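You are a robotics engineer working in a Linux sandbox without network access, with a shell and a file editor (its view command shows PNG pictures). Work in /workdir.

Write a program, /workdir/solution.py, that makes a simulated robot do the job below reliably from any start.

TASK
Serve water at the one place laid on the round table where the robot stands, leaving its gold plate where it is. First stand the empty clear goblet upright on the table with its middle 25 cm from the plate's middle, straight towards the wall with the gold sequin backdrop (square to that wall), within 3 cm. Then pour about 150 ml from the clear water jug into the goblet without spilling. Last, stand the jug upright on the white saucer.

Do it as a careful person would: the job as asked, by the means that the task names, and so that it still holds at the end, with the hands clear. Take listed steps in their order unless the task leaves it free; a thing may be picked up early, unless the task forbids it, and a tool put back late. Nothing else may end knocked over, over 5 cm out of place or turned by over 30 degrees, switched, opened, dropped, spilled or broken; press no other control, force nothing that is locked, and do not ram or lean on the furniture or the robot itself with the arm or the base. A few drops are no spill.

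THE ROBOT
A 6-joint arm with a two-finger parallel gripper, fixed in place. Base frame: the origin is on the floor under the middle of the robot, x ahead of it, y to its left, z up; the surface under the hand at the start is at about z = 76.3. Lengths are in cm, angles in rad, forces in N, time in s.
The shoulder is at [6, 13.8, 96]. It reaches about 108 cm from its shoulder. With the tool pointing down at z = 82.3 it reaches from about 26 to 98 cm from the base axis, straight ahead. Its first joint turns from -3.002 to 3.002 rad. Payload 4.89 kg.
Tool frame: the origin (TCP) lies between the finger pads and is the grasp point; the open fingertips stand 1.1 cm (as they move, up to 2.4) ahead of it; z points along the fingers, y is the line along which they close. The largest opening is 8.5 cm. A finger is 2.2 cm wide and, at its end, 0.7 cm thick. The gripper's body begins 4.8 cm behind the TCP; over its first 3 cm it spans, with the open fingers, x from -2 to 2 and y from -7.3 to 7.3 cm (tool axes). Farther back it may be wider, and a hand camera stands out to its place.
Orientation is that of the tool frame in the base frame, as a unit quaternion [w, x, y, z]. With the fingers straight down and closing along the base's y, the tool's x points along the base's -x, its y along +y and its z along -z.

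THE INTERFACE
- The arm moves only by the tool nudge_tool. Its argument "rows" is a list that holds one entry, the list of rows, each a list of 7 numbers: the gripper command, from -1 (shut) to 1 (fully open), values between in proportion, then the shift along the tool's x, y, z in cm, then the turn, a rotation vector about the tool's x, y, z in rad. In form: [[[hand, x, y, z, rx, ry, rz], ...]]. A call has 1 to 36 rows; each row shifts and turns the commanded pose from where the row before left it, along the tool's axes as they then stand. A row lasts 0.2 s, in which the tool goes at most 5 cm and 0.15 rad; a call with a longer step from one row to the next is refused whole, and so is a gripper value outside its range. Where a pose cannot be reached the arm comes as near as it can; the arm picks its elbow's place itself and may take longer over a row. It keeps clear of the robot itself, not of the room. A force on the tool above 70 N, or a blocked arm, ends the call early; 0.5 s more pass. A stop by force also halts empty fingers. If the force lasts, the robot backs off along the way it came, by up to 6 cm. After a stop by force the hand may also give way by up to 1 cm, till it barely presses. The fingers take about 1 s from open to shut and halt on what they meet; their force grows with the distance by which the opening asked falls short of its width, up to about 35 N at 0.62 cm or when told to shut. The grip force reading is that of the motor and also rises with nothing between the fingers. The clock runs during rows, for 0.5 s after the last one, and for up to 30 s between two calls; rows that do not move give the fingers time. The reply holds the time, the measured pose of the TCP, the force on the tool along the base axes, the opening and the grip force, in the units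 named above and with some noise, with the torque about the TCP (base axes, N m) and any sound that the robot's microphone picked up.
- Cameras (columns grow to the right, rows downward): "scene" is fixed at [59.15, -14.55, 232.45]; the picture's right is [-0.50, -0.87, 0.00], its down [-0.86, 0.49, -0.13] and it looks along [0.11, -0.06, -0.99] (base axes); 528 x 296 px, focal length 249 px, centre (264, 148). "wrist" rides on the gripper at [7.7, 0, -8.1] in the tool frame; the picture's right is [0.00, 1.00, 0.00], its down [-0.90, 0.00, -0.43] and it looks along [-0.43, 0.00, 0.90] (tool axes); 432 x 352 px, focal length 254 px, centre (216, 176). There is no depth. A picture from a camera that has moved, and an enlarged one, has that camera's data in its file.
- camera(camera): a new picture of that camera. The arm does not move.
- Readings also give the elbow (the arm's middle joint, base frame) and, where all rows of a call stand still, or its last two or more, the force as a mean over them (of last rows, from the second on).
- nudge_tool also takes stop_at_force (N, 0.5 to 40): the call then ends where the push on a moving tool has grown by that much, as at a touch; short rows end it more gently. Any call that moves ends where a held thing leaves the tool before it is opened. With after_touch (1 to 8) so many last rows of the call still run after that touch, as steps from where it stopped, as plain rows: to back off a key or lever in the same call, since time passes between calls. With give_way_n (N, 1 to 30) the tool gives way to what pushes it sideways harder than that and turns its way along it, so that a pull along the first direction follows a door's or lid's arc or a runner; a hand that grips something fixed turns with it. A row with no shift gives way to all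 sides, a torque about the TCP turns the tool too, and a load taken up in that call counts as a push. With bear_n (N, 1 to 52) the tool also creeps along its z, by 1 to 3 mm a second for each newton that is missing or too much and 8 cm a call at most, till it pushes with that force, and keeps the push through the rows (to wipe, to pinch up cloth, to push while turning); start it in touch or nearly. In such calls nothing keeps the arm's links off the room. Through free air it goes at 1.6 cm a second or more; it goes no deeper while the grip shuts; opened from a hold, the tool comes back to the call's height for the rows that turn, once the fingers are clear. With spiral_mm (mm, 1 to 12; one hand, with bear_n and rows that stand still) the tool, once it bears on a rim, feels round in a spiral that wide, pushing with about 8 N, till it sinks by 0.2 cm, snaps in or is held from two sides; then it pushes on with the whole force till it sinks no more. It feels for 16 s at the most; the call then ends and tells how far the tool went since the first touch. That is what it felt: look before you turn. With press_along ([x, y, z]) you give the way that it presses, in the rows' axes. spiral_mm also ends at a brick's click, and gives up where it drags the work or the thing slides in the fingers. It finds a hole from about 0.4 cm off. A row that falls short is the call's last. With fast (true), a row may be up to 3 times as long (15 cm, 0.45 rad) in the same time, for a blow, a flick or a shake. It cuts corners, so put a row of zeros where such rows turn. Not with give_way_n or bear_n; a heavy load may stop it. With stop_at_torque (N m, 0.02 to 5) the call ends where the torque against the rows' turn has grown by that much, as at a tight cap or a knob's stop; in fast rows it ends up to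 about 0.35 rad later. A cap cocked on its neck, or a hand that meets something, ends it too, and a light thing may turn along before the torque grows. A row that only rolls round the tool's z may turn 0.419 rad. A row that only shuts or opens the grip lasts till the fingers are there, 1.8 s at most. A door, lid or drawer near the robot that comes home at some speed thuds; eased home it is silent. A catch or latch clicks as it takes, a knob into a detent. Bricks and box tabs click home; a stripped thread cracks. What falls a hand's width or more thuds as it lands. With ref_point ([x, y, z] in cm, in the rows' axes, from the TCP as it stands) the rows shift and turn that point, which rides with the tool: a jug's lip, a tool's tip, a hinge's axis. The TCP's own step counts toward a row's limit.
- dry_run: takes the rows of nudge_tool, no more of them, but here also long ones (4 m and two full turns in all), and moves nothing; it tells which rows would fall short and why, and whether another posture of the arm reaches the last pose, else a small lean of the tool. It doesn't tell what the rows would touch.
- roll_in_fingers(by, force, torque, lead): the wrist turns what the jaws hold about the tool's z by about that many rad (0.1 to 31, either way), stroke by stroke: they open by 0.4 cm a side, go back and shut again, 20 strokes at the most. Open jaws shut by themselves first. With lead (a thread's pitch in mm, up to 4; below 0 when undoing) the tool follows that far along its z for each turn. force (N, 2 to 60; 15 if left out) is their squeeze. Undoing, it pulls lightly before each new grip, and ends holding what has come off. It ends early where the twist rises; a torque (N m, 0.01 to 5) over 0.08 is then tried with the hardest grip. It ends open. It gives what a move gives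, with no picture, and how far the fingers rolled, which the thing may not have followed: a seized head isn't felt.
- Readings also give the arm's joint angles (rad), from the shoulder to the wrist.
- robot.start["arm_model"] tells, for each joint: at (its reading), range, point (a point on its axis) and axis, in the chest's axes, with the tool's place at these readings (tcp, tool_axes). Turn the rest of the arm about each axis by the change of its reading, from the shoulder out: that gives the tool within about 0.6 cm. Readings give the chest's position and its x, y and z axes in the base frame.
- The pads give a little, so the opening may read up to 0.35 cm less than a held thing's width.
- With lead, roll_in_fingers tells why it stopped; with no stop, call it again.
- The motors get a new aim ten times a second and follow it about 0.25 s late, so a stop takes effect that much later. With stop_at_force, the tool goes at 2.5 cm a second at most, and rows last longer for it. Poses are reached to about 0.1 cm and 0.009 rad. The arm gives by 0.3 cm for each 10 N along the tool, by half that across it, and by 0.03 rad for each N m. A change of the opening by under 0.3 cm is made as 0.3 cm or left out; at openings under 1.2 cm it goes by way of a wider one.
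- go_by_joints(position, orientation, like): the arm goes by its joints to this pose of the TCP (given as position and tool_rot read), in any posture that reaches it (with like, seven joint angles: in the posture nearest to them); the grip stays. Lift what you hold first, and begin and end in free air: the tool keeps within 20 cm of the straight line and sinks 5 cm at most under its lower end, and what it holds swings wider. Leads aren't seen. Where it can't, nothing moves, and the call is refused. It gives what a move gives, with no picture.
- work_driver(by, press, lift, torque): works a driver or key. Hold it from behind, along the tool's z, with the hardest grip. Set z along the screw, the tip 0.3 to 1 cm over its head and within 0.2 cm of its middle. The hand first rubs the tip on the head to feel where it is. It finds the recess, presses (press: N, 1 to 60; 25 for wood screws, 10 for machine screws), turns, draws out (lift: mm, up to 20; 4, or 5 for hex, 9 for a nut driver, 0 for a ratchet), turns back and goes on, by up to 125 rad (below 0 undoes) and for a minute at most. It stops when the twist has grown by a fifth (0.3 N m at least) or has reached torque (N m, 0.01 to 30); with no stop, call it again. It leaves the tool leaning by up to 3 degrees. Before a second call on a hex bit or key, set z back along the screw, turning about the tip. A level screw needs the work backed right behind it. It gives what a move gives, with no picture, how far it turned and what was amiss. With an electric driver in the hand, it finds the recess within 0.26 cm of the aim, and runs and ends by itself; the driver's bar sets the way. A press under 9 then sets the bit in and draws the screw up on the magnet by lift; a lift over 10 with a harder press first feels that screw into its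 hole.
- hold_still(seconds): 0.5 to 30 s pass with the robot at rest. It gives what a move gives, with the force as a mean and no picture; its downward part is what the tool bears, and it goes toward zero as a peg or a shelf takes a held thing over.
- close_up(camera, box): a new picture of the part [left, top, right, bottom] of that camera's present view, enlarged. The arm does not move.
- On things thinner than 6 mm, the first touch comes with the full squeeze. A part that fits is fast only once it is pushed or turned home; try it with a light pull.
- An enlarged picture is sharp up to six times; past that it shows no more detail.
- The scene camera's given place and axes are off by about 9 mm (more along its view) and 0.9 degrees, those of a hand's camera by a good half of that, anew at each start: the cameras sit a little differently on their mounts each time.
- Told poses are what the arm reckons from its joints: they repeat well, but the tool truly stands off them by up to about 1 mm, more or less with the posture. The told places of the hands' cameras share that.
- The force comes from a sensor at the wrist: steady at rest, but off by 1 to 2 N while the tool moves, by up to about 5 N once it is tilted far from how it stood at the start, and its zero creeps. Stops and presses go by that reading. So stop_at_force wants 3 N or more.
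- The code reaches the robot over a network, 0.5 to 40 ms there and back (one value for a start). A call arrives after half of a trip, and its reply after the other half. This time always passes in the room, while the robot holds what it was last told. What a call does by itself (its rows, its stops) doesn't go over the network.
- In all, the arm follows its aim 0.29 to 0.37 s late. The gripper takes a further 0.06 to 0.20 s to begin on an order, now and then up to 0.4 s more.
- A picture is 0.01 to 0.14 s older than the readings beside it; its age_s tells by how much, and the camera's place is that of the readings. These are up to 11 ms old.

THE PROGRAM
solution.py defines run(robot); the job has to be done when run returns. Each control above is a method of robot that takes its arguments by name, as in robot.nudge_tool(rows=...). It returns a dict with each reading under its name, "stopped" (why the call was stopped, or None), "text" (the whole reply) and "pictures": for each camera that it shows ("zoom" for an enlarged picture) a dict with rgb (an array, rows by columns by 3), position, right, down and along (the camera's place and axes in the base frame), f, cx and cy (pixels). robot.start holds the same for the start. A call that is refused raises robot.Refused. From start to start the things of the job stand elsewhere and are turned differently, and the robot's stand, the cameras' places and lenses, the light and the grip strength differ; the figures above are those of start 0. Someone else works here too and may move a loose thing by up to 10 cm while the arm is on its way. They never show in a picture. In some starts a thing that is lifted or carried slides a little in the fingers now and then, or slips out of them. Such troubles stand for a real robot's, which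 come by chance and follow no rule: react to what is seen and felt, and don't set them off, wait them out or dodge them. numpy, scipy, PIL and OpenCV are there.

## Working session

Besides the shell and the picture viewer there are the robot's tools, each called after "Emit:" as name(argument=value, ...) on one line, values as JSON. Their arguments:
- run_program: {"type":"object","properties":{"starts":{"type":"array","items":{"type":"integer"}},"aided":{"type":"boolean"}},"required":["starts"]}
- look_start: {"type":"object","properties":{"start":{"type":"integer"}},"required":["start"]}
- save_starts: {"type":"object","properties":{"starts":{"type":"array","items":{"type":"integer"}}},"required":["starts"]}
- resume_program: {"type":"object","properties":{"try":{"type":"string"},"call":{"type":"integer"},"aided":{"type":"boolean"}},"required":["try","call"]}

Start 0 reads:
time: 0.0
position: [54.09, 13.21, 114.91]
tool_rot: [0.0, 0.002, 1.0, 0.0]
wrist_force: [0.0, 0.0, 0.0]
ft_torque: [0.0, 0.0, 0.0]
gripper_width: 8.53
gripper_force: 0.1
joint angles: [-0.003, -0.028, 0.0, 1.583, 1.555, 1.571, 0.0]
elbow: [4.8, 0.69, 138.51]
chest position: [0.01, 0.01, 95.99]
chest axes: [[1.0, 0.0002, 0.0], [-0.0002, 1.0, 0.0], [0.0, 0.0, 1.0]]
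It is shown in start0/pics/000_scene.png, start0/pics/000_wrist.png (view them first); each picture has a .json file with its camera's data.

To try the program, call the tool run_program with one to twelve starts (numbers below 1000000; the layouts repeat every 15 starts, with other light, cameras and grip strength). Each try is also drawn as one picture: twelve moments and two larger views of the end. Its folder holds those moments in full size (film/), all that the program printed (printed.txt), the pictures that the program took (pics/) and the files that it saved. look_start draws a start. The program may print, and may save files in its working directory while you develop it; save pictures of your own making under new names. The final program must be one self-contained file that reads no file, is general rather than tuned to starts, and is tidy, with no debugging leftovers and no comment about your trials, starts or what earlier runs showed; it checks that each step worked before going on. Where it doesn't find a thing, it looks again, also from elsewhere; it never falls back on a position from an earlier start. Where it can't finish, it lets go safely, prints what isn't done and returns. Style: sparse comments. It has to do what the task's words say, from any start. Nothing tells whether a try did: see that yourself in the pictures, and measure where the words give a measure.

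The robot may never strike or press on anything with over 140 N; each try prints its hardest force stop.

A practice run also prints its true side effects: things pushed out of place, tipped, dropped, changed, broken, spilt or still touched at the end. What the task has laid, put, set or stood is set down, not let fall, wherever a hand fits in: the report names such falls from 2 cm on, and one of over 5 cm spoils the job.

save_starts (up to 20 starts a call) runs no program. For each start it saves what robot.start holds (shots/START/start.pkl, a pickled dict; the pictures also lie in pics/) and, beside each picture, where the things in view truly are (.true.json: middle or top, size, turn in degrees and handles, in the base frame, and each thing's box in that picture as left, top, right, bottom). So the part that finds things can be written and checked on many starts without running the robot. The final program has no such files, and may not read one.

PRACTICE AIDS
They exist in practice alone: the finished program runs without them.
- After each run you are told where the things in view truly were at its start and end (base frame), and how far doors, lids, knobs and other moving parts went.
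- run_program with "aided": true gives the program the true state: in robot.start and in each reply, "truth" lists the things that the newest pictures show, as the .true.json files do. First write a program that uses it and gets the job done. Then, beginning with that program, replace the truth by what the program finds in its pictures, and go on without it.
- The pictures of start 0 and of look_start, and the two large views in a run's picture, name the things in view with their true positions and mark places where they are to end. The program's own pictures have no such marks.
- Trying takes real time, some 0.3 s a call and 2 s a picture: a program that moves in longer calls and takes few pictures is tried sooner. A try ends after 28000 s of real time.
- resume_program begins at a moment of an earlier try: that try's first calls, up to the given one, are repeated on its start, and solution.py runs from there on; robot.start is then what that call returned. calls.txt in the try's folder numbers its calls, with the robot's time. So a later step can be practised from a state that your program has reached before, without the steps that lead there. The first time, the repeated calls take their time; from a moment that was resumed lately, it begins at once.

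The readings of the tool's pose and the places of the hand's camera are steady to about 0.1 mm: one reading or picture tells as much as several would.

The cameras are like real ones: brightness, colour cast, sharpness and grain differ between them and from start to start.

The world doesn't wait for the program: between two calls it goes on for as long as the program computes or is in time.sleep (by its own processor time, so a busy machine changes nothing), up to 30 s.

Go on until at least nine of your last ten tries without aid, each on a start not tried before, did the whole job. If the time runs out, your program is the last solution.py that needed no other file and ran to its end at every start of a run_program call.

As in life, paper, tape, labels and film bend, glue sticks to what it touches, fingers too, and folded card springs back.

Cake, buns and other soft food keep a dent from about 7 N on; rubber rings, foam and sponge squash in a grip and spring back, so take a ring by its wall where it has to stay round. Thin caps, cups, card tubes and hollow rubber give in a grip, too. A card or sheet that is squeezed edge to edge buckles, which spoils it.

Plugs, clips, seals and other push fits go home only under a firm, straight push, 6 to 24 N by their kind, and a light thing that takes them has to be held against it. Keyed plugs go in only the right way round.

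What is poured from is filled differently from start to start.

```bash
cd /workdir; ls -laR . | head -50; cat start0/pics/*.json; nproc; free -g; python3 -c "import cv2, scipy, numpy, sys; print(cv2.__version__, scipy.__version__, numpy.__version__, sys.version)"; pip list 2>/dev/null
```

```text
.:
total 16
drwxr-xr-x  4 agent agent 4096 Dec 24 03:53 .
drwxr-xr-x 22 root  root  4096 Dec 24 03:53 ..
drwxr-xr-x  2 agent agent 4096 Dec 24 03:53 pics
drwxr-xr-x  3 agent agent 4096 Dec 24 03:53 start0

./pics:
total 8
drwxr-xr-x 2 agent agent 4096 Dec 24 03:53 .
drwxr-xr-x 4 agent agent 4096 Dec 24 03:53 ..

./start0:
total 12
drwxr-xr-x 3 agent agent 4096 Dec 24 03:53 .
drwxr-xr-x 4 agent agent 4096 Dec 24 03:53 ..
drwxr-xr-x 2 agent agent 4096 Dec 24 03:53 pics

./start0/pics:
total 496
drwxr-xr-x 2 agent agent   4096 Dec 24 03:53 .
drwxr-xr-x 3 agent agent   4096 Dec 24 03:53 ..
-rw-r--r-- 1 agent agent    197 Jan  1  1970 000_scene.json
-rw-r--r-- 1 agent agent 252610 Jan  1  1970 000_scene.png
-rw-r--r-- 1 agent agent    188 Jan  1  1970 000_wrist.json
-rw-r--r-- 1 agent agent 236978 Jan  1  1970 000_wrist.png
{"position": [59.15, -14.55, 232.45], "right": [-0.4966, -0.868, 0.0], "down": [-0.8607, 0.4924, -0.1291], "along": [0.1121, -0.0641, -0.9916], "f": 248.9, "cx": 264.0, "cy": 148.0, "age_s": 0.044}{"position": [46.47, 13.2, 122.99], "right": [0.0041, 1.0, 0.001], "down": [0.9028, -0.0042, 0.43], "along": [0.43, -0.0008, -0.9028], "f": 253.7, "cx": 216.0, "cy": 176.0, "age_s": 0.037}2
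               total        used        free      shared  buff/cache   available
Mem:               3           0           3           0           0           3
Swap:              0           0           0
4.12.0 1.16.1 2.3.5 3.13.15 (main, Aug  5 2026, 12:25:43) [GCC 15.3.0]
```

View /workdir/start0/pics/000_scene.png

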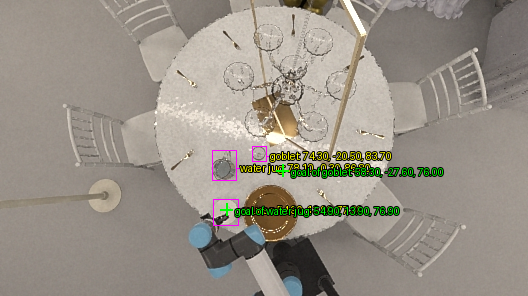

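View /workdir/start0/pics/000_wrist.png

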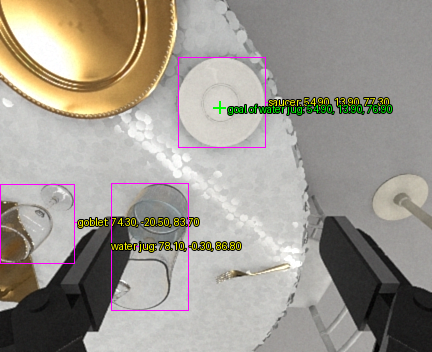

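Emit:
save_starts(starts=[0,1,2,3,4,5,6,7,8,9,10,11,12,13,14,15,16,17,18,19])

```text
shots/0: start.pkl, pics/000_scene.true.json, pics/000_wrist.true.json
shots/1: start.pkl, pics/000_scene.true.json, pics/000_wrist.true.json
shots/2: start.pkl, pics/000_scene.true.json, pics/000_wrist.true.json
shots/3: start.pkl, pics/000_scene.true.json, pics/000_wrist.true.json
shots/4: start.pkl, pics/000_scene.true.json, pics/000_wrist.true.json
shots/5: start.pkl, pics/000_scene.true.json, pics/000_wrist.true.json
shots/6: start.pkl, pics/000_scene.true.json, pics/000_wrist.true.json
shots/7: start.pkl, pics/000_scene.true.json, pics/000_wrist.true.json
shots/8: start.pkl, pics/000_scene.true.json, pics/000_wrist.true.json
shots/9: start.pkl, pics/000_scene.true.json, pics/000_wrist.true.json
shots/10: start.pkl, pics/000_scene.true.json, pics/000_wrist.true.json
shots/11: start.pkl, pics/000_scene.true.json, pics/000_wrist.true.json
shots/12: start.pkl, pics/000_scene.true.json, pics/000_wrist.true.json
shots/13: start.pkl, pics/000_scene.true.json, pics/000_wrist.true.json
shots/14: start.pkl, pics/000_scene.true.json, pics/000_wrist.true.json
shots/15: start.pkl, pics/000_scene.true.json, pics/000_wrist.true.json
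shots/16: start.pkl, pics/000_scene.true.json, pics/000_wrist.true.json
shots/17: start.pkl, pics/000_scene.true.json, pics/000_wrist.true.json
shots/18: start.pkl, pics/000_scene.true.json, pics/000_wrist.true.json
shots/19: start.pkl, pics/000_scene.true.json, pics/000_wrist.true.json
```

Emit:
look_start(start=1)

```text
time: 0.0
position: [58.53, -13.9, 114.87]
tool_rot: [0.0, 0.0, 1.0, 0.0]
wrist_force: [0.0, 0.0, 0.0]
ft_torque: [0.0, 0.0, 0.0]
gripper_width: 8.53
gripper_force: 0.0
joint angles: [-0.508, 0.082, 0.0, 1.471, 1.553, 1.571, -0.508]
elbow: [9.41, -1.1, 138.41]
chest position: [-0.0, -0.02, 95.98]
chest axes: [[1.0, 0.0002, 0.0], [-0.0002, 1.0, 0.0], [0.0, 0.0, 1.0]]
pictures: runs/002_start1/pics/000_scene.png, runs/002_start1/pics/000_wrist.png
```

```bash
cd /workdir; ls shots/0 shots/0/pics; cat shots/0/pics/*.true.json; python3 -c "
import pickle
d=pickle.load(open('shots/0/start.pkl','rb'))
for k,v in d.items():
    if k=='pictures':
        for c,p in v.items(): print(c,{a:(b if a!='rgb' else (b.shape,b.dtype)) for a,b in p.items()})
    else: print(k,repr(v))
"
```

```text
shots/0:
pics
start.pkl

shots/0/pics:
000_scene.json
000_scene.png
000_scene.true.json
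000_wrist.json
000_wrist.png
000_wrist.true.json
{"time_s": 0.0, "things": [{"name": "goblet", "centre": [74.3, -20.5, 83.7], "size": [7.9, 7.9, 14.8], "yaw": -135.0, "tilt": 0, "foot_top_z": [76.3, 91.1], "box": [252, 146, 266, 161]}, {"name": "front round table", "top": [91.9, -42.4, 76.3], "size": [104.0, 104.0], "yaw": -135.0}, {"name": "water jug", "centre": [78.1, -0.3, 86.8], "size": [17.5, 11.9, 21.0], "yaw": -45.0, "tilt": 0, "foot_top_z": [76.3, 97.3], "handles": [[83.8, -6.0, 89.6]], "box": [212, 150, 236, 180]}, {"name": "saucer", "top": [54.9, 13.9, 76.9], "size": [7.0, 7.0], "yaw": 41.0}, {"name": "saucer", "centre": [54.9, 13.9, 77.3], "size": [15.0, 14.8, 2.0], "yaw": 41.0, "tilt": 0, "foot_top_z": [76.3, 78.3], "box": [213, 199, 238, 225]}]}{"time_s": 0.0, "things": [{"name": "goblet", "centre": [74.3, -20.5, 83.7], "size": [7.9, 7.9, 14.8], "yaw": -135.0, "tilt": 0, "foot_top_z": [76.3, 91.1], "box": [0, 184, 74, 263]}, {"name": "front round table", "top": [91.9, -42.4, 76.3], "size": [104.0, 104.0], "yaw": -135.0}, {"name": "water jug", "centre": [78.1, -0.3, 86.8], "size": [17.5, 11.9, 21.0], "yaw": -45.0, "tilt": 0, "foot_top_z": [76.3, 97.3], "handles": [[83.8, -6.0, 89.6]], "box": [111, 183, 188, 310]}, {"name": "saucer", "top": [54.9, 13.9, 76.9], "size": [7.0, 7.0], "yaw": 41.0}, {"name": "saucer", "centre": [54.9, 13.9, 77.3], "size": [15.0, 14.8, 2.0], "yaw": 41.0, "tilt": 0, "foot_top_z": [76.3, 78.3], "box": [178, 57, 265, 147]}]}stopped None
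text 'time: 0.0\nposition: [54.09, 13.21, 114.91]\ntool_rot: [0.0, 0.002, 1.0, 0.0]\nwrist_force: [0.0, 0.0, 0.0]\nft_torque: [0.0, 0.0, 0.0]\ngripper_width: 8.53\ngripper_force: 0.1\njoint angles: [-0.003, -0.028, 0.0, 1.583, 1.555, 1.571, 0.0]\nelbow: [4.8, 0.69, 138.51]\nchest position: [0.01, 0.01, 95.99]\nchest axes: [[1.0, 0.0002, 0.0], [-0.0002, 1.0, 0.0], [0.0, 0.0, 1.0]]'
time 0.0
position [54.09, 13.21, 114.91]
tool_rot [0.0, 0.002, 1.0, 0.0]
wrist_force [0.0, 0.0, 0.0]
ft_torque [0.0, 0.0, 0.0]
gripper_width 8.53
gripper_force 0.1
joint angles [-0.003, -0.028, 0.0, 1.583, 1.555, 1.571, 0.0]
elbow [4.8, 0.69, 138.51]
chest position [0.01, 0.01, 95.99]
chest axes [[1.0, 0.0002, 0.0], [-0.0002, 1.0, 0.0], [0.0, 0.0, 1.0]]
scene {'position': array([ 59.15, -14.55, 232.45]), 'right': array([-0.4966, -0.868 ,  0.    ]), 'down': array([-0.8607,  0.4924, -0.1291]), 'along': array([ 0.1121, -0.0641, -0.9916]), 'f': 248.9, 'cx': 264.0, 'cy': 148.0, 'age_s': 0.044, 'rgb': ((296, 528, 3), dtype('uint8'))}
wrist {'position': array([ 46.47,  13.2 , 122.99]), 'right': array([0.0041, 1.    , 0.001 ]), 'down': array([ 0.9028, -0.0042,  0.43  ]), 'along': array([ 4.300e-01, -8.000e-04, -9.028e-01]), 'f': 253.7, 'cx': 216.0, 'cy': 176.0, 'age_s': 0.037, 'rgb': ((352, 432, 3), dtype('uint8'))}
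arm_model {'at': [-0.00401, -0.02758, 0.0, 1.58249, 1.55526, 1.57062, 0.00017], 'range': [[-2.96706, 2.96706], [-1.65806, 1.95477], [0.0, 0.0], [0.03491, 2.86234], [-1.15192, 4.76475], [-2.96706, 2.96706], [-3.05433, 3.05433]], 'point': [[6.0, 0.0, 0.0], [6.06, 13.8, 0.0], [6.06, 13.8, 0.0], [4.83, 0.7, 42.48], [44.02, 0.55, 43.11], [44.07, 13.25, 43.11], [54.08, 13.21, 33.11]], 'axis': [[0.0, 0.0, 1.0], [0.004, 1.0, 0.0], [0.0, 0.0, 0.0], [0.004, 1.0, 0.0], [-0.004, -1.0, 0.0], [-1.0, 0.004, -0.0003], [0.0003, 0.0001, -1.0]], 'slides': [False, False, False, False, False, False, False], 'tcp': [54.08, 13.21, 18.91], 'tool_axes': [[-1.0, 0.0042, -0.0003], [0.0042, 1.0, 0.0001], [0.0003, 0.0001, -1.0]]}
```

View /workdir/runs/002_start1/pics/000_scene.png

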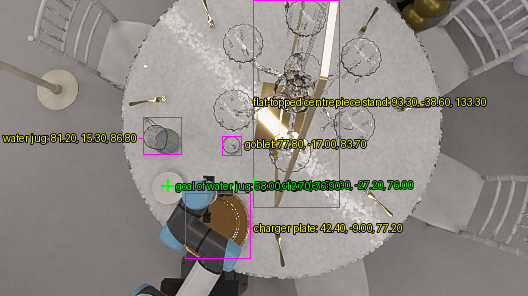

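```bash
cd /workdir; cat > summ.py <<'E'
import pickle,json,sys,numpy as np,cv2
ims=[];ws=[]
for s in range(20):
    d=pickle.load(open(f'shots/{s}/start.pkl','rb'))
    sc=d['pictures']['scene']
    print('==',s,d['position'],d['joint angles'],d['chest position'],'cam',sc['position'],sc['right'],sc['along'],sc['f'],sc['rgb'].shape,d['pictures']['wrist']['f'])
    seen={}
    for c in('scene','wrist'):
        for t in json.load(open(f'shots/{s}/pics/000_{c}.true.json'))['things']:
            seen[t['name']+('T' if 'top' in t else '')]=t
    for k,t in sorted(seen.items()):
        print('   ',{a:b for a,b in t.items() if a not in('box','tilt')})
    ims.append(sc['rgb']);ws.append(d['pictures']['wrist']['rgb'])
def mont(l,n):
    return np.vstack([np.hstack(l[i:i+n]) for i in range(0,len(l),n)])[:,:,::-1]
cv2.imwrite('pics/m_scene.png',mont(ims[:15],3));cv2.imwrite('pics/m_wrist.png',mont(ws[:16],4))
E
python3 summ.py
```

```text
== 0 [54.09, 13.21, 114.91] [-0.003, -0.028, 0.0, 1.583, 1.555, 1.571, 0.0] [0.01, 0.01, 95.99] cam [ 59.15 -14.55 232.45] [-0.4966 -0.868   0.    ] [ 0.1121 -0.0641 -0.9916] 248.9 (296, 528, 3) 253.7
    {'name': 'front round table', 'top': [91.9, -42.4, 76.3], 'size': [104.0, 104.0], 'yaw': -135.0}
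    {'name': 'goblet', 'centre': [74.3, -20.5, 83.7], 'size': [7.9, 7.9, 14.8], 'yaw': -135.0, 'foot_top_z': [76.3, 91.1]}
    {'name': 'saucer', 'centre': [54.9, 13.9, 77.3], 'size': [15.0, 14.8, 2.0], 'yaw': 41.0, 'foot_top_z': [76.3, 78.3]}
    {'name': 'saucer', 'top': [54.9, 13.9, 76.9], 'size': [7.0, 7.0], 'yaw': 41.0}
    {'name': 'water jug', 'centre': [78.1, -0.3, 86.8], 'size': [17.5, 11.9, 21.0], 'yaw': -45.0, 'foot_top_z': [76.3, 97.3], 'handles': [[83.8, -6.0, 89.6]]}
== 1 [58.53, -13.9, 114.87] [-0.508, 0.082, 0.0, 1.471, 1.553, 1.571, -0.508] [-0.0, -0.02, 95.98] cam [ 62.45 -31.97 231.5 ] [ 0.0363 -0.9993  0.    ] [ 0.0933  0.0034 -0.9956] 329.2 (296, 528, 3) 253.7
    {'name': 'charger plate', 'centre': [42.4, -9.0, 77.2], 'size': [33.2, 33.2, 1.8], 'yaw': -135.0, 'foot_top_z': [76.3, 78.1]}
    {'name': 'flat-topped centrepiece stand', 'centre': [93.3, -38.6, 133.3], 'size': [22.0, 76.2, 114.0], 'yaw': -97.0, 'foot_top_z': [76.3, 190.3]}
    {'name': 'front round table', 'top': [95.5, -38.9, 76.3], 'size': [104.0, 104.0], 'yaw': -135.0}
    {'name': 'goblet', 'centre': [77.8, -17.0, 83.7], 'size': [7.9, 7.9, 14.8], 'yaw': -135.0, 'foot_top_z': [76.3, 91.1]}
    {'name': 'saucer', 'top': [58.0, 12.7, 76.9], 'size': [7.0, 7.0], 'yaw': -135.0}
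    {'name': 'water jug', 'centre': [81.2, 15.3, 86.8], 'size': [17.5, 11.9, 21.0], 'yaw': 38.0, 'foot_top_z': [76.3, 97.3], 'handles': [[87.6, 20.2, 89.6]]}
== 2 [17.5, -44.08, 121.44] [-1.613, -0.117, 0.0, 1.497, 1.381, 1.571, -1.613] [0.01, 0.0, 96.02] cam [ 72.75 -50.03 226.53] [-0.3574  0.9339  0.    ] [-0.2543 -0.0973 -0.9622] 283.1 (296, 528, 3) 253.7
    {'name': 'charger plate', 'centre': [22.5, -45.8, 77.2], 'size': [33.2, 33.2, 1.8], 'yaw': 180.0, 'foot_top_z': [76.3, 78.1]}
    {'name': 'front round table', 'top': [40.0, -100.0, 76.3], 'size': [104.0, 104.0], 'yaw': 180.0}
    {'name': 'goblet', 'centre': [43.0, -72.0, 83.7], 'size': [7.9, 7.9, 14.8], 'yaw': 180.0, 'foot_top_z': [76.3, 91.1]}
    {'name': 'saucer', 'top': [60.1, -34.1, 76.9], 'size': [7.0, 7.0], 'yaw': -2.0}
    {'name': 'water jug', 'centre': [51.4, -51.9, 86.8], 'size': [17.5, 11.9, 21.0], 'yaw': 178.0, 'foot_top_z': [76.3, 97.3], 'handles': [[43.3, -51.7, 89.6]]}
== 3 [56.2, -6.83, 120.97] [-0.403, 0.005, 0.0, 1.395, 1.4, 1.571, -0.401] [0.01, 0.02, 95.99] cam [110.86   1.3  190.12] [-0.5952  0.8036  0.    ] [-0.5038 -0.3732 -0.7791] 370.3 (296, 528, 3) 253.7
    {'name': 'front round table', 'top': [45.0, -105.0, 76.3], 'size': [104.0, 104.0], 'yaw': 180.0}
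    {'name': 'goblet', 'centre': [48.0, -77.0, 83.7], 'size': [7.9, 7.9, 14.8], 'yaw': 180.0, 'foot_top_z': [76.3, 91.1]}
    {'name': 'saucer', 'top': [64.0, -40.7, 76.9], 'size': [7.0, 7.0], 'yaw': -88.0}
    {'name': 'water jug', 'centre': [63.9, -58.0, 86.8], 'size': [17.5, 11.9, 21.0], 'yaw': -171.0, 'foot_top_z': [76.3, 97.3], 'handles': [[56.0, -59.2, 89.6]]}
== 4 [49.94, -22.49, 123.4] [-0.747, -0.016, 0.0, 1.351, 1.337, 1.571, -0.749] [-0.01, 0.01, 96.0] cam [110.61 -36.89 204.97] [-0.2645  0.9644  0.    ] [-0.4315 -0.1184 -0.8943] 349.8 (296, 528, 3) 253.7
    {'name': 'front round table', 'top': [45.0, -105.0, 76.3], 'size': [104.0, 104.0], 'yaw': 180.0}
    {'name': 'goblet', 'centre': [48.0, -77.0, 83.7], 'size': [7.9, 7.9, 14.8], 'yaw': 180.0, 'foot_top_z': [76.3, 91.1]}
    {'name': 'saucer', 'top': [55.8, -39.9, 76.9], 'size': [7.0, 7.0], 'yaw': 71.0}
    {'name': 'water jug', 'centre': [76.1, -56.3, 86.8], 'size': [17.5, 11.9, 21.0], 'yaw': 3.0, 'foot_top_z': [76.3, 97.3], 'handles': [[84.1, -55.8, 89.6]]}
== 5 [45.68, -12.83, 121.69] [-0.639, -0.208, 0.0, 1.566, 1.356, 1.571, -0.641] [0.0, -0.0, 96.0] cam [113.29 -51.89 209.31] [0.0444 0.999  0.    ] [-0.4595  0.0204 -0.888 ] 362.8 (296, 528, 3) 253.7
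    {'name': 'front round table', 'top': [40.0, -100.0, 76.3], 'size': [104.0, 104.0], 'yaw': 180.0}
    {'name': 'goblet', 'centre': [43.0, -72.0, 83.7], 'size': [7.9, 7.9, 14.8], 'yaw': 180.0, 'foot_top_z': [76.3, 91.1]}
    {'name': 'saucer', 'top': [50.5, -34.1, 76.9], 'size': [7.0, 7.0], 'yaw': -95.0}
    {'name': 'water jug', 'centre': [68.7, -49.4, 86.8], 'size': [17.5, 11.9, 21.0], 'yaw': 104.0, 'foot_top_z': [76.3, 97.3], 'handles': [[66.7, -41.6, 89.6]]}
== 6 [9.36, -46.5, 118.71] [-1.791, -0.101, 0.0, 1.553, 1.452, 1.571, -1.789] [-0.01, 0.0, 95.99] cam [ 78.16 -71.45 229.76] [0.1691 0.9856 0.    ] [-0.2414  0.0414 -0.9695] 351.5 (296, 528, 3) 253.7
    {'name': 'charger plate', 'centre': [22.5, -45.8, 77.2], 'size': [33.2, 33.2, 1.8], 'yaw': -180.0, 'foot_top_z': [76.3, 78.1]}
    {'name': 'front round table', 'top': [40.0, -100.0, 76.3], 'size': [104.0, 104.0], 'yaw': 180.0}
    {'name': 'goblet', 'centre': [43.0, -72.0, 83.7], 'size': [7.9, 7.9, 14.8], 'yaw': 180.0, 'foot_top_z': [76.3, 91.1]}
    {'name': 'saucer', 'top': [50.4, -31.5, 76.9], 'size': [7.0, 7.0], 'yaw': -94.0}
    {'name': 'water jug', 'centre': [69.5, -47.6, 86.8], 'size': [17.5, 11.9, 21.0], 'yaw': 7.0, 'foot_top_z': [76.3, 97.3], 'handles': [[77.5, -46.6, 89.6]]}
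== 7 [-1.7, -55.98, 114.79] [-1.946, 0.134, 0.0, 1.414, 1.548, 1.571, -1.948] [-0.01, -0.02, 96.02] cam [ 31.88 -58.1  227.81] [-0.9603 -0.2791  0.    ] [ 0.0437 -0.1505 -0.9876] 324.0 (296, 528, 3) 253.7
    {'name': 'fork', 'centre': [-4.8, -61.4, 77.1], 'size': [18.6, 2.5, 1.6], 'yaw': -33.0, 'foot_top_z': [76.3, 77.9]}
    {'name': 'front round table', 'top': [40.0, -105.0, 76.3], 'size': [104.0, 104.0], 'yaw': 180.0}
    {'name': 'goblet', 'centre': [43.0, -77.0, 83.7], 'size': [7.9, 7.9, 14.8], 'yaw': 180.0, 'foot_top_z': [76.3, 91.1]}
    {'name': 'saucer', 'top': [72.1, -46.0, 76.9], 'size': [7.0, 7.0], 'yaw': 86.0}
    {'name': 'water jug', 'centre': [51.5, -52.7, 86.8], 'size': [17.5, 11.9, 21.0], 'yaw': -24.0, 'foot_top_z': [76.3, 97.3], 'handles': [[58.8, -56.0, 89.6]]}
== 8 [52.23, -23.77, 117.42] [-0.735, 0.028, 0.0, 1.463, 1.491, 1.573, -0.737] [-0.0, -0.01, 95.99] cam [ 52.25  56.71 196.87] [-0.9814 -0.1921  0.    ] [ 0.0981 -0.5012 -0.8597] 397.0 (296, 528, 3) 253.7
    {'name': 'charger plate', 'centre': [43.5, -8.7, 77.2], 'size': [33.2, 33.2, 1.8], 'yaw': -135.0, 'foot_top_z': [76.3, 78.1]}
    {'name': 'front round table', 'top': [95.5, -38.9, 76.3], 'size': [104.0, 104.0], 'yaw': -135.0}
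    {'name': 'goblet', 'centre': [77.8, -17.0, 83.7], 'size': [7.9, 7.9, 14.8], 'yaw': -135.0, 'foot_top_z': [76.3, 91.1]}
    {'name': 'saucer', 'top': [67.5, 21.6, 76.9], 'size': [7.0, 7.0], 'yaw': -128.0}
    {'name': 'water jug', 'centre': [81.6, 3.3, 86.8], 'size': [17.5, 11.9, 21.0], 'yaw': -45.0, 'foot_top_z': [76.3, 97.3], 'handles': [[87.3, -2.4, 89.6]]}
== 9 [53.63, -7.79, 123.42] [-0.443, -0.042, 0.0, 1.375, 1.335, 1.571, -0.443] [0.01, 0.02, 96.01] cam [159.13 -79.29 178.78] [0.1057 0.9944 0.    ] [-0.7488  0.0796 -0.658 ] 392.0 (296, 528, 3) 253.7
    {'name': 'front round table', 'top': [45.0, -105.0, 76.3], 'size': [104.0, 104.0], 'yaw': 180.0}
    {'name': 'goblet', 'centre': [48.0, -77.0, 83.7], 'size': [7.9, 7.9, 14.8], 'yaw': 180.0, 'foot_top_z': [76.3, 91.1]}
    {'name': 'saucer', 'top': [66.6, -42.4, 76.9], 'size': [7.0, 7.0], 'yaw': -127.0}
    {'name': 'water jug', 'centre': [65.0, -65.4, 86.8], 'size': [17.5, 11.9, 21.0], 'yaw': -90.0, 'foot_top_z': [76.3, 97.3], 'handles': [[65.0, -73.5, 89.6]]}
== 10 [45.63, -32.48, 115.46] [-0.951, 0.007, 0.0, 1.534, 1.539, 1.571, -0.949] [0.01, -0.0, 95.99] cam [102.22 -21.65 199.87] [-0.4491  0.8935  0.    ] [-0.4156 -0.2089 -0.8852] 367.1 (296, 528, 3) 253.7
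    {'name': 'charger plate', 'centre': [34.5, -43.0, 77.2], 'size': [33.2, 33.2, 1.8], 'yaw': -180.0, 'foot_top_z': [76.3, 78.1]}
    {'name': 'front round table', 'top': [40.0, -100.0, 76.3], 'size': [104.0, 104.0], 'yaw': 180.0}
    {'name': 'goblet', 'centre': [43.0, -72.0, 83.7], 'size': [7.9, 7.9, 14.8], 'yaw': 180.0, 'foot_top_z': [76.3, 91.1]}
    {'name': 'saucer', 'centre': [63.4, -36.4, 77.3], 'size': [15.0, 14.8, 2.0], 'yaw': 72.0, 'foot_top_z': [76.3, 78.3]}
    {'name': 'saucer', 'top': [63.4, -36.4, 76.9], 'size': [7.0, 7.0], 'yaw': 72.0}
    {'name': 'water jug', 'centre': [60.0, -60.4, 86.8], 'size': [17.5, 11.9, 21.0], 'yaw': -90.0, 'foot_top_z': [76.3, 97.3], 'handles': [[60.0, -68.5, 89.6]]}
== 11 [55.39, -14.54, 115.39] [-0.548, 0.012, 0.0, 1.529, 1.543, 1.571, -0.548] [-0.01, -0.02, 95.99] cam [ 79.09  -5.86 201.27] [-0.8196  0.573   0.    ] [-0.3306 -0.4729 -0.8167] 329.4 (296, 528, 3) 253.7
    {'name': 'front round table', 'top': [35.0, -105.0, 76.3], 'size': [104.0, 104.0], 'yaw': 180.0}
    {'name': 'goblet', 'centre': [38.0, -77.0, 83.7], 'size': [7.9, 7.9, 14.8], 'yaw': 180.0, 'foot_top_z': [76.3, 91.1]}
    {'name': 'saucer', 'top': [44.7, -45.9, 76.9], 'size': [7.0, 7.0], 'yaw': 1.0}
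    {'name': 'water jug', 'centre': [60.0, -55.3, 86.8], 'size': [17.5, 11.9, 21.0], 'yaw': 92.0, 'foot_top_z': [76.3, 97.3], 'handles': [[59.8, -47.3, 89.6]]}
== 12 [52.18, 20.66, 115.13] [0.152, -0.01, 0.0, 1.559, 1.55, 1.571, 0.152] [-0.0, -0.01, 96.0] cam [ 95.66  -6.83 232.4 ] [-0.6044  0.7967  0.    ] [-0.1269 -0.0963 -0.9872] 362.5 (296, 528, 3) 253.7
    {'name': 'front round table', 'top': [95.5, -38.9, 76.3], 'size': [104.0, 104.0], 'yaw': -135.0}
    {'name': 'goblet', 'centre': [77.8, -17.0, 83.7], 'size': [7.9, 7.9, 14.8], 'yaw': -135.0, 'foot_top_z': [76.3, 91.1]}
    {'name': 'saucer', 'centre': [55.6, 14.5, 77.3], 'size': [15.0, 14.8, 2.0], 'yaw': 123.0, 'foot_top_z': [76.3, 78.3]}
    {'name': 'saucer', 'top': [55.6, 14.5, 76.9], 'size': [7.0, 7.0], 'yaw': 123.0}
    {'name': 'water jug', 'centre': [80.2, 17.8, 86.8], 'size': [17.5, 11.9, 21.0], 'yaw': -33.0, 'foot_top_z': [76.3, 97.3], 'handles': [[86.9, 13.4, 89.6]]}
== 13 [43.17, 16.36, 118.72] [0.079, -0.25, 0.0, 1.674, 1.426, 1.571, 0.079] [0.01, -0.02, 95.99] cam [ 79.52  -7.17 232.42] [-0.9972  0.0743  0.    ] [-0.0069 -0.0924 -0.9957] 221.6 (296, 528, 3) 253.7
    {'name': 'front round table', 'top': [95.5, -38.9, 76.3], 'size': [104.0, 104.0], 'yaw': -135.0}
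    {'name': 'goblet', 'centre': [77.8, -17.0, 83.7], 'size': [7.9, 7.9, 14.8], 'yaw': -135.0, 'foot_top_z': [76.3, 91.1]}
    {'name': 'saucer', 'top': [62.7, 19.4, 76.9], 'size': [7.0, 7.0], 'yaw': -58.0}
    {'name': 'water jug', 'centre': [81.6, 3.2, 86.8], 'size': [17.5, 11.9, 21.0], 'yaw': -45.0, 'foot_top_z': [76.3, 97.3], 'handles': [[87.3, -2.4, 89.6]]}
== 14 [60.4, -15.44, 114.9] [-0.515, 0.134, 0.0, 1.41, 1.548, 1.571, -0.515] [-0.0, 0.01, 95.99] cam [ 94.99  -4.06 195.53] [-0.7654  0.6436  0.    ] [-0.3457 -0.4111 -0.8435] 383.2 (296, 528, 3) 253.7
    {'name': 'front round table', 'top': [45.0, -100.0, 76.3], 'size': [104.0, 104.0], 'yaw': 180.0}
    {'name': 'goblet', 'centre': [48.0, -72.0, 83.7], 'size': [7.9, 7.9, 14.8], 'yaw': 180.0, 'foot_top_z': [76.3, 91.1]}
    {'name': 'saucer', 'centre': [65.6, -36.9, 77.3], 'size': [15.0, 14.8, 2.0], 'yaw': 91.0, 'foot_top_z': [76.3, 78.3]}
    {'name': 'saucer', 'top': [65.6, -36.9, 76.9], 'size': [7.0, 7.0], 'yaw': 91.0}
    {'name': 'water jug', 'centre': [65.0, -60.4, 86.8], 'size': [17.5, 11.9, 21.0], 'yaw': -90.0, 'foot_top_z': [76.3, 97.3], 'handles': [[65.0, -68.5, 89.6]]}
== 15 [50.58, 13.24, 118.78] [-0.003, -0.105, 0.0, 1.555, 1.452, 1.571, 0.0] [0.01, -0.0, 96.0] cam [ 83.07  -6.94 232.91] [-0.749   0.6626  0.    ] [-0.1586 -0.1792 -0.9709] 242.5 (296, 528, 3) 253.7
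    {'name': 'front round table', 'top': [91.9, -42.4, 76.3], 'size': [104.0, 104.0], 'yaw': -135.0}
    {'name': 'goblet', 'centre': [74.3, -20.5, 83.7], 'size': [7.9, 7.9, 14.8], 'yaw': -135.0, 'foot_top_z': [76.3, 91.1]}
    {'name': 'saucer', 'centre': [54.9, 13.9, 77.3], 'size': [15.0, 14.8, 2.0], 'yaw': 41.0, 'foot_top_z': [76.3, 78.3]}
    {'name': 'saucer', 'top': [54.9, 13.9, 76.9], 'size': [7.0, 7.0], 'yaw': 41.0}
    {'name': 'water jug', 'centre': [78.1, -0.3, 86.8], 'size': [17.5, 11.9, 21.0], 'yaw': -45.0, 'foot_top_z': [76.3, 97.3], 'handles': [[83.8, -6.0, 89.6]]}
== 16 [39.08, -27.05, 115.4] [-1.004, -0.204, 0.0, 1.724, 1.522, 1.573, -1.007] [-0.01, 0.01, 96.01] cam [ 55.33  48.98 204.53] [-0.9892 -0.1467  0.    ] [ 0.0621 -0.419  -0.9059] 406.6 (296, 528, 3) 253.7
    {'name': 'charger plate', 'centre': [42.4, -9.0, 77.2], 'size': [33.2, 33.2, 1.8], 'yaw': -135.0, 'foot_top_z': [76.3, 78.1]}
    {'name': 'fork', 'centre': [33.0, -39.7, 77.1], 'size': [18.6, 2.5, 1.6], 'yaw': 12.0, 'foot_top_z': [76.3, 77.9]}
    {'name': 'front round table', 'top': [95.5, -38.9, 76.3], 'size': [104.0, 104.0], 'yaw': -135.0}
    {'name': 'goblet', 'centre': [77.8, -17.0, 83.7], 'size': [7.9, 7.9, 14.8], 'yaw': -135.0, 'foot_top_z': [76.3, 91.1]}
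    {'name': 'saucer', 'top': [58.0, 12.7, 76.9], 'size': [7.0, 7.0], 'yaw': -135.0}
    {'name': 'water jug', 'centre': [81.2, 15.3, 86.8], 'size': [17.5, 11.9, 21.0], 'yaw': 38.0, 'foot_top_z': [76.3, 97.3], 'handles': [[87.6, 20.2, 89.6]]}
== 17 [45.93, -11.69, 122.25] [-0.613, -0.208, 0.0, 1.552, 1.344, 1.573, -0.613] [-0.02, -0.02, 96.01] cam [155.94 -90.89 168.9 ] [0.1622 0.9868 0.    ] [-0.7937  0.1305 -0.5941] 399.9 (296, 528, 3) 253.7
    {'name': 'front round table', 'top': [40.0, -100.0, 76.3], 'size': [104.0, 104.0], 'yaw': 180.0}
    {'name': 'goblet', 'centre': [43.0, -72.0, 83.7], 'size': [7.9, 7.9, 14.8], 'yaw': 180.0, 'foot_top_z': [76.3, 91.1]}
    {'name': 'saucer', 'top': [60.1, -34.1, 76.9], 'size': [7.0, 7.0], 'yaw': -2.0}
    {'name': 'water jug', 'centre': [51.4, -51.9, 86.8], 'size': [17.5, 11.9, 21.0], 'yaw': 178.0, 'foot_top_z': [76.3, 97.3], 'handles': [[43.4, -51.7, 89.6]]}
== 18 [31.61, -32.35, 116.38] [-1.232, -0.237, 0.0, 1.724, 1.487, 1.571, -1.232] [0.01, 0.01, 96.0] cam [131.24 -47.64 193.56] [-0.1162  0.9932  0.    ] [-0.5718 -0.0669 -0.8177] 353.5 (296, 528, 3) 253.7
    {'name': 'charger plate', 'centre': [28.4, -47.6, 77.2], 'size': [33.2, 33.2, 1.8], 'yaw': -180.0, 'foot_top_z': [76.3, 78.1]}
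    {'name': 'front round table', 'top': [45.0, -105.0, 76.3], 'size': [104.0, 104.0], 'yaw': 180.0}
    {'name': 'goblet', 'centre': [48.0, -77.0, 83.7], 'size': [7.9, 7.9, 14.8], 'yaw': 180.0, 'foot_top_z': [76.3, 91.1]}
    {'name': 'saucer', 'top': [64.0, -40.7, 76.9], 'size': [7.0, 7.0], 'yaw': -88.0}
    {'name': 'water jug', 'centre': [63.9, -58.0, 86.8], 'size': [17.5, 11.9, 21.0], 'yaw': -171.0, 'foot_top_z': [76.3, 97.3], 'handles': [[56.0, -59.2, 89.6]]}
== 19 [11.67, -44.58, 112.18] [-1.747, -0.148, 0.0, 1.761, 1.613, 1.571, -1.747] [-0.01, -0.01, 95.99] cam [ 89.81  -8.11 197.37] [-0.752   0.6592  0.    ] [-0.3735 -0.4262 -0.8239] 311.2 (296, 528, 3) 253.7
    {'name': 'charger plate', 'centre': [27.5, -50.8, 77.2], 'size': [33.2, 33.2, 1.8], 'yaw': -180.0, 'foot_top_z': [76.3, 78.1]}
    {'name': 'fork', 'centre': [0.2, -61.4, 77.1], 'size': [18.6, 2.5, 1.6], 'yaw': -33.0, 'foot_top_z': [76.3, 77.9]}
    {'name': 'front round table', 'top': [45.0, -105.0, 76.3], 'size': [104.0, 104.0], 'yaw': 180.0}
    {'name': 'goblet', 'centre': [48.0, -77.0, 83.7], 'size': [7.9, 7.9, 14.8], 'yaw': 180.0, 'foot_top_z': [76.3, 91.1]}
    {'name': 'saucer', 'top': [55.8, -39.9, 76.9], 'size': [7.0, 7.0], 'yaw': 71.0}
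    {'name': 'water jug', 'centre': [76.1, -56.3, 86.8], 'size': [17.5, 11.9, 21.0], 'yaw': 3.0, 'foot_top_z': [76.3, 97.3], 'handles': [[84.1, -55.8, 89.6]]}
```

View /workdir/pics/m_scene.png

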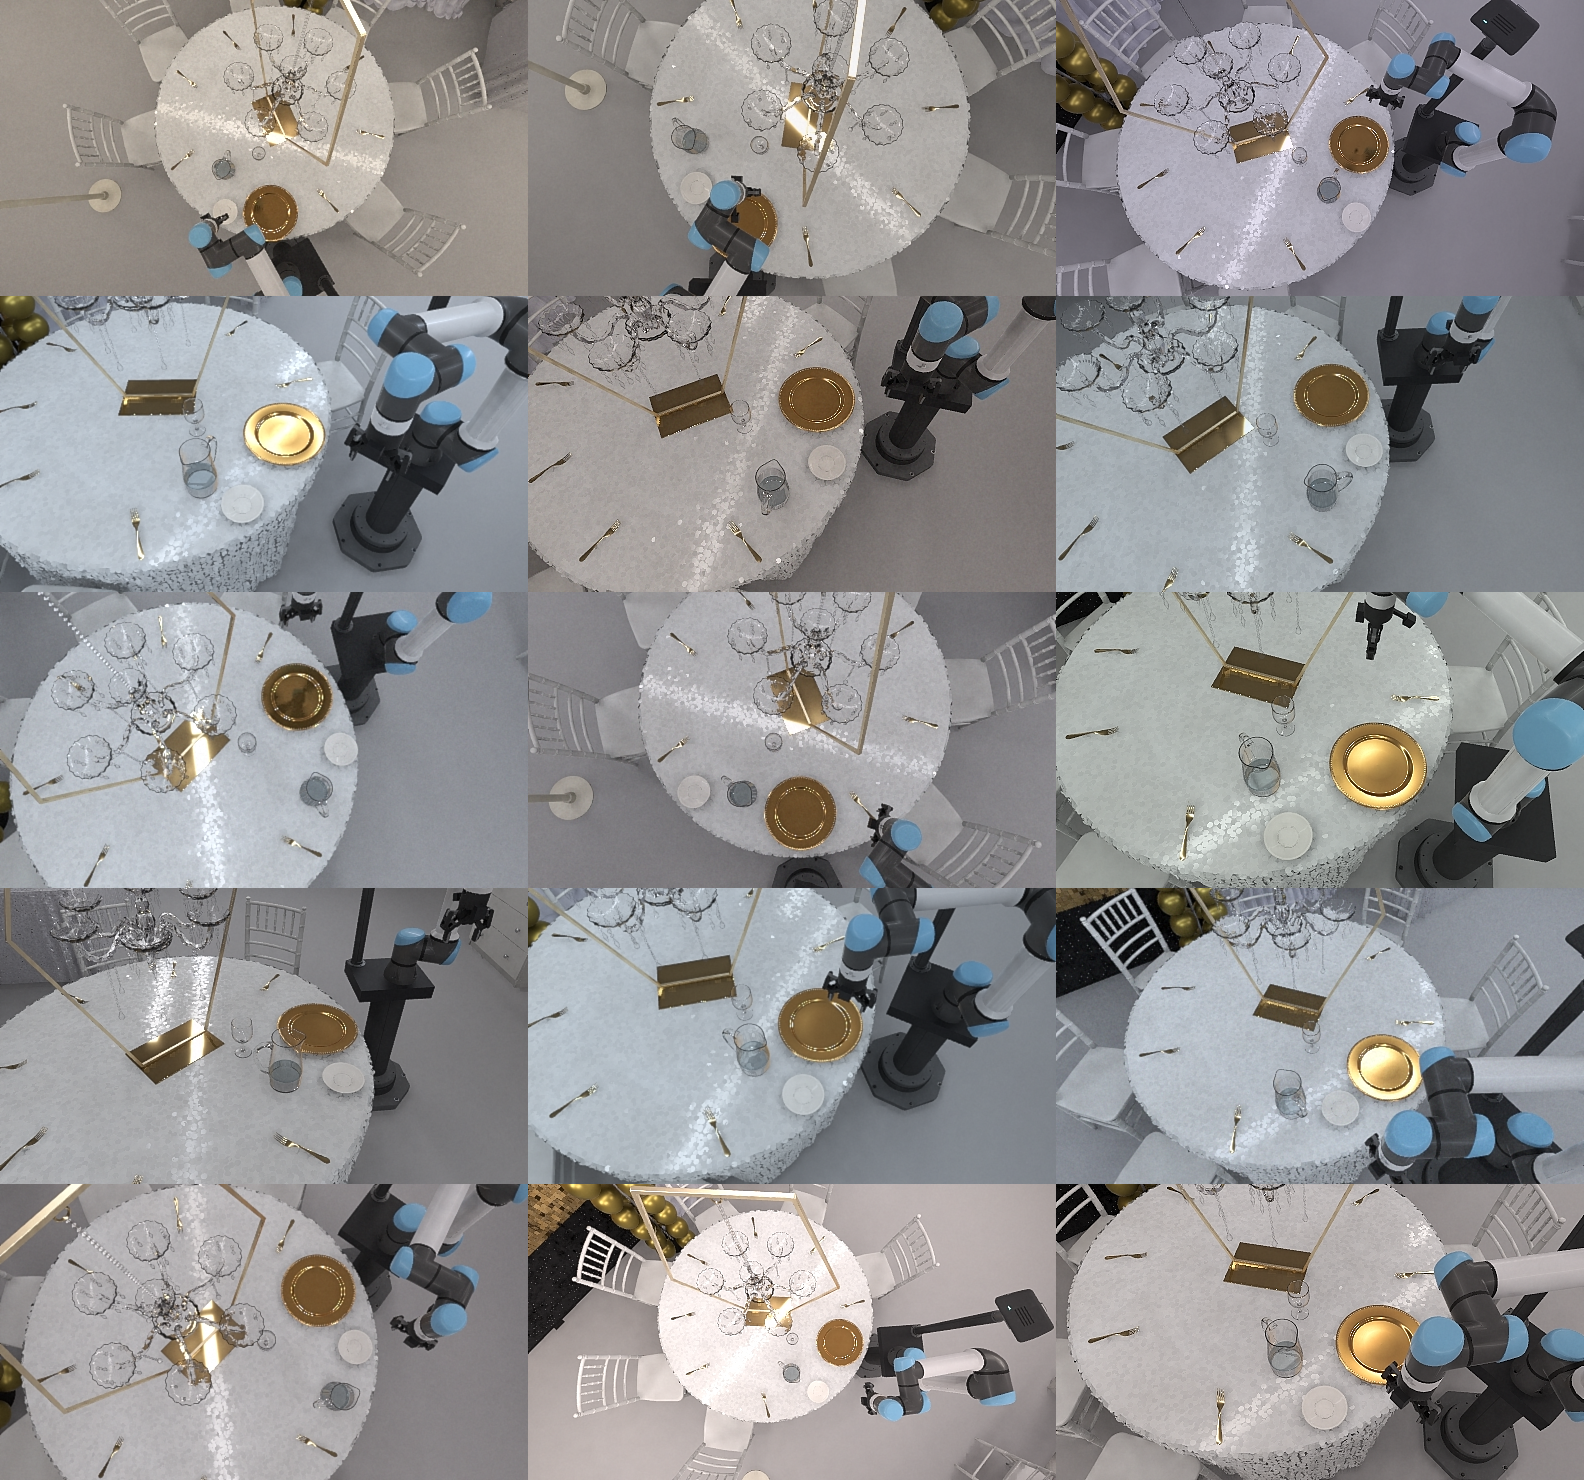

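View /workdir/pics/m_wrist.png

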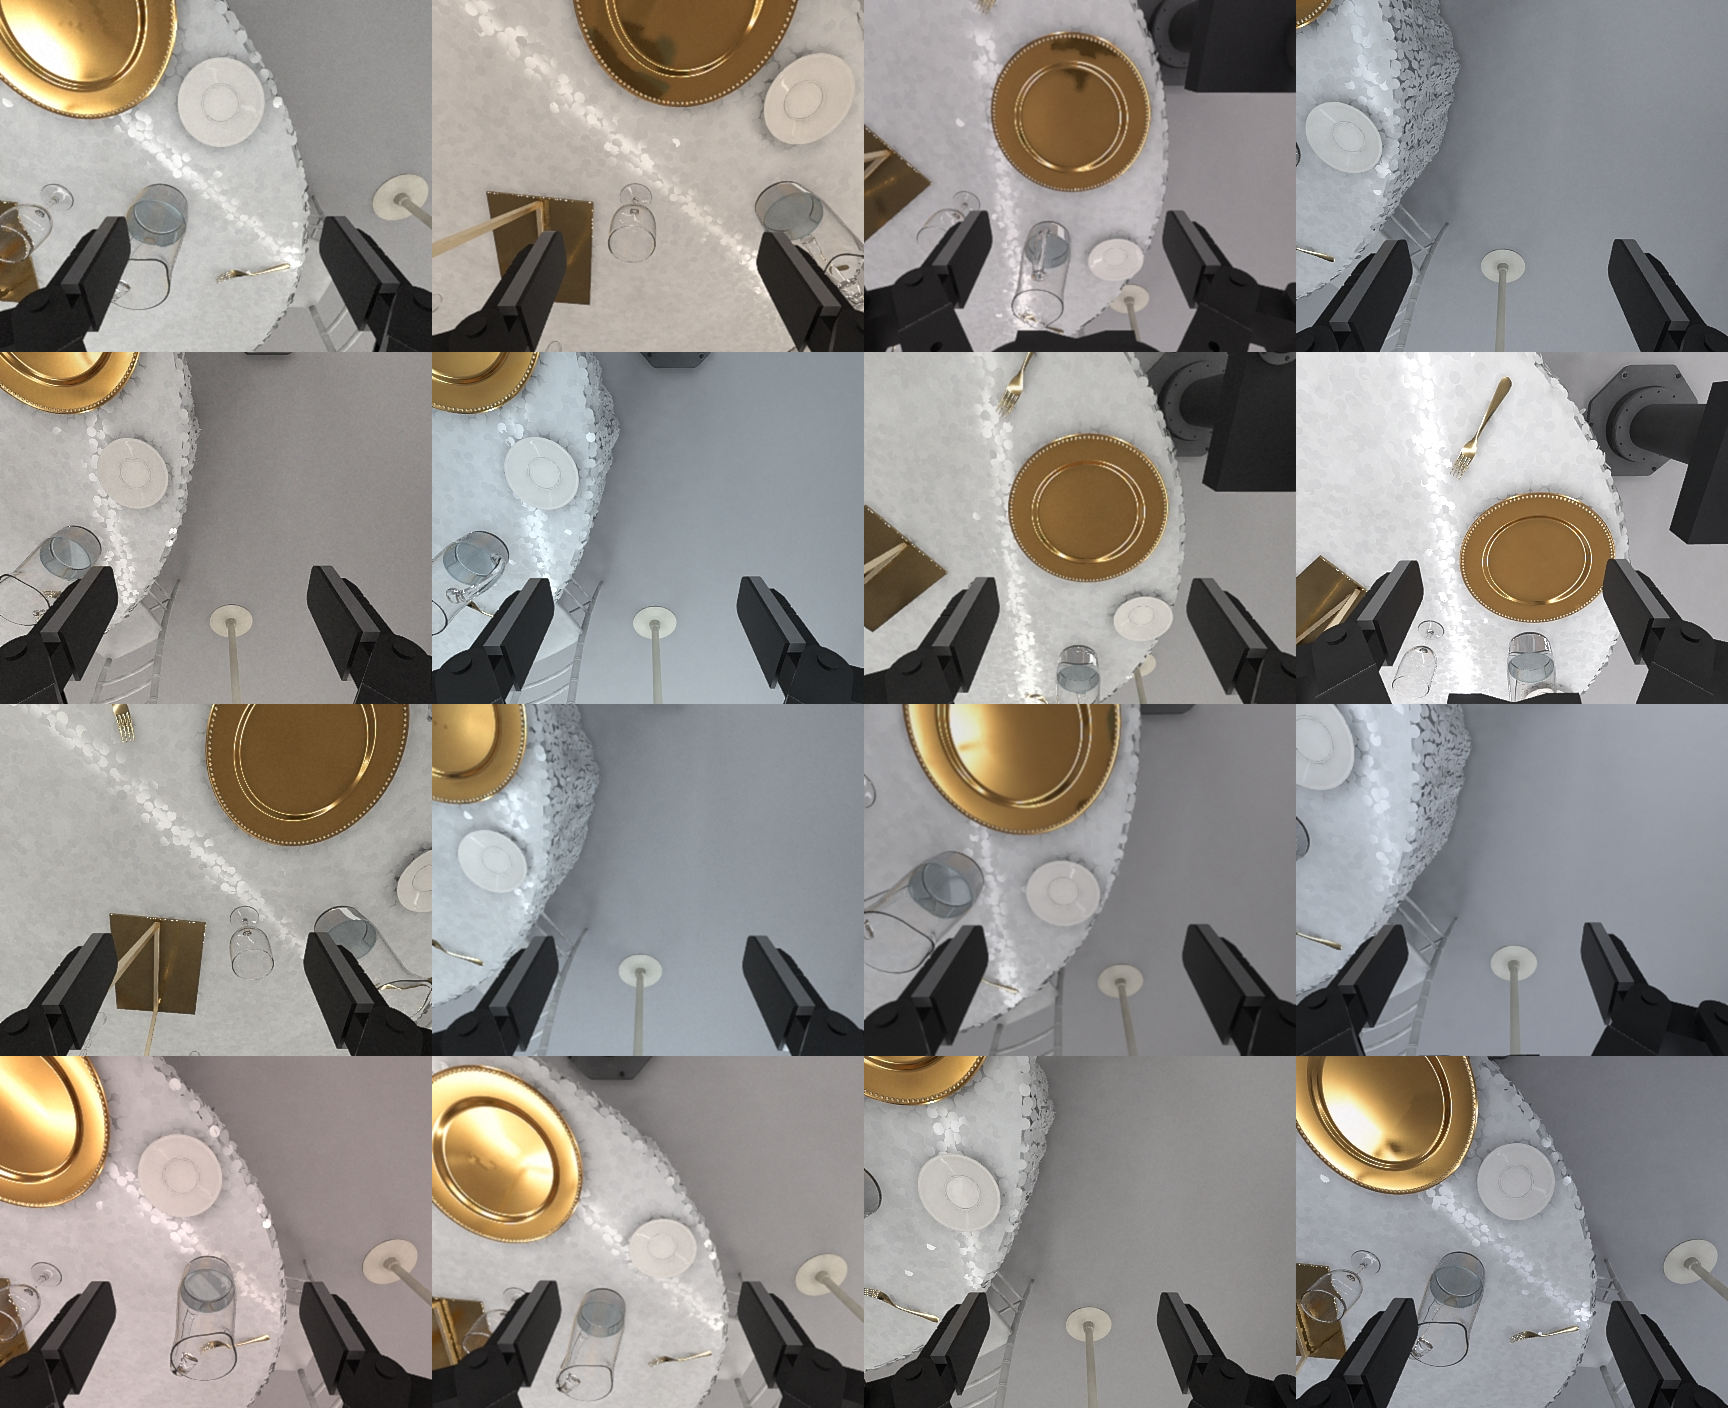

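```bash
cd /workdir; cat > k0.py <<'E'
import pickle,numpy as np
from scipy.spatial.transform import Rotation as Ro
np.set_printoptions(precision=3,suppress=True)
for s in (0,2,7):
    m=pickle.load(open(f'shots/{s}/start.pkl','rb'))['arm_model']
    P=np.array(m['point']+[m['tcp']]);A=np.array(m['axis']);T=np.array(m['tool_axes'])
    for i in range(7):
        R=Ro.from_rotvec(-A[i]*m['at'][i]).as_matrix()
        P[i+1:]=(P[i+1:]-P[i])@R.T+P[i];A[i+1:]=A[i+1:]@R.T;T=T@R.T
    print(P,A,T,m['range'],sep='\n')
E
python3 k0.py
```

```text
[[ 6.     0.     0.   ]
 [ 6.005 13.8    0.   ]
 [ 6.005 13.8    0.   ]
 [ 5.999  0.695 42.496]
 [ 5.991  0.702 81.692]
 [ 5.99  13.402 81.692]
 [15.997 23.405 81.69 ]
 [15.993 37.605 81.687]]
[[ 0.  0.  1.]
 [-0.  1.  0.]
 [ 0.  0.  0.]
 [-0.  1.  0.]
 [ 0. -1.  0.]
 [-1. -0.  0.]
 [-0.  1. -0.]]
[[-1. -0.  0.]
 [ 0.  0.  1.]
 [-0.  1. -0.]]
[[-2.96706, 2.96706], [-1.65806, 1.95477], [0.0, 0.0], [0.03491, 2.86234], [-1.15192, 4.76475], [-2.96706, 2.96706], [-3.05433, 3.05433]]
[[ 6.     0.     0.   ]
 [ 6.002 13.803  0.   ]
 [ 6.002 13.803  0.   ]
 [ 5.994  0.699 42.501]
 [ 5.997  0.699 81.703]
 [ 5.996 13.401 81.703]
 [15.998 23.398 81.702]
 [16.003 37.598 81.705]]
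[[ 0.  0.  1.]
 [ 0.  1.  0.]
 [ 0.  0.  0.]
 [ 0.  1.  0.]
 [-0. -1. -0.]
 [-1.  0.  0.]
 [ 0.  1.  0.]]
[[-1.  0.  0.]
 [ 0. -0.  1.]
 [ 0.  1.  0.]]
[[-2.96706, 2.96706], [-1.65806, 1.95477], [0.0, 0.0], [0.03491, 2.86234], [-1.15192, 4.76475], [-2.96706, 2.96706], [-3.05433, 3.05433]]
[[ 6.     0.     0.   ]
 [ 6.004 13.805  0.   ]
 [ 6.004 13.805  0.   ]
 [ 5.998  0.696 42.495]
 [ 5.989  0.704 81.698]
 [ 5.99  13.4   81.698]
 [15.988 23.4   81.7  ]
 [15.989 37.6   81.702]]
[[ 0.  0.  1.]
 [ 0.  1.  0.]
 [ 0.  0.  0.]
 [ 0.  1. -0.]
 [-0. -1.  0.]
 [-1.  0. -0.]
 [ 0.  1.  0.]]
[[-1.  0. -0.]
 [-0. -0.  1.]
 [ 0.  1.  0.]]
[[-2.96706, 2.96706], [-1.65806, 1.95477], [0.0, 0.0], [0.03491, 2.86234], [-1.15192, 4.76475], [-2.96706, 2.96706], [-3.05433, 3.05433]]
```

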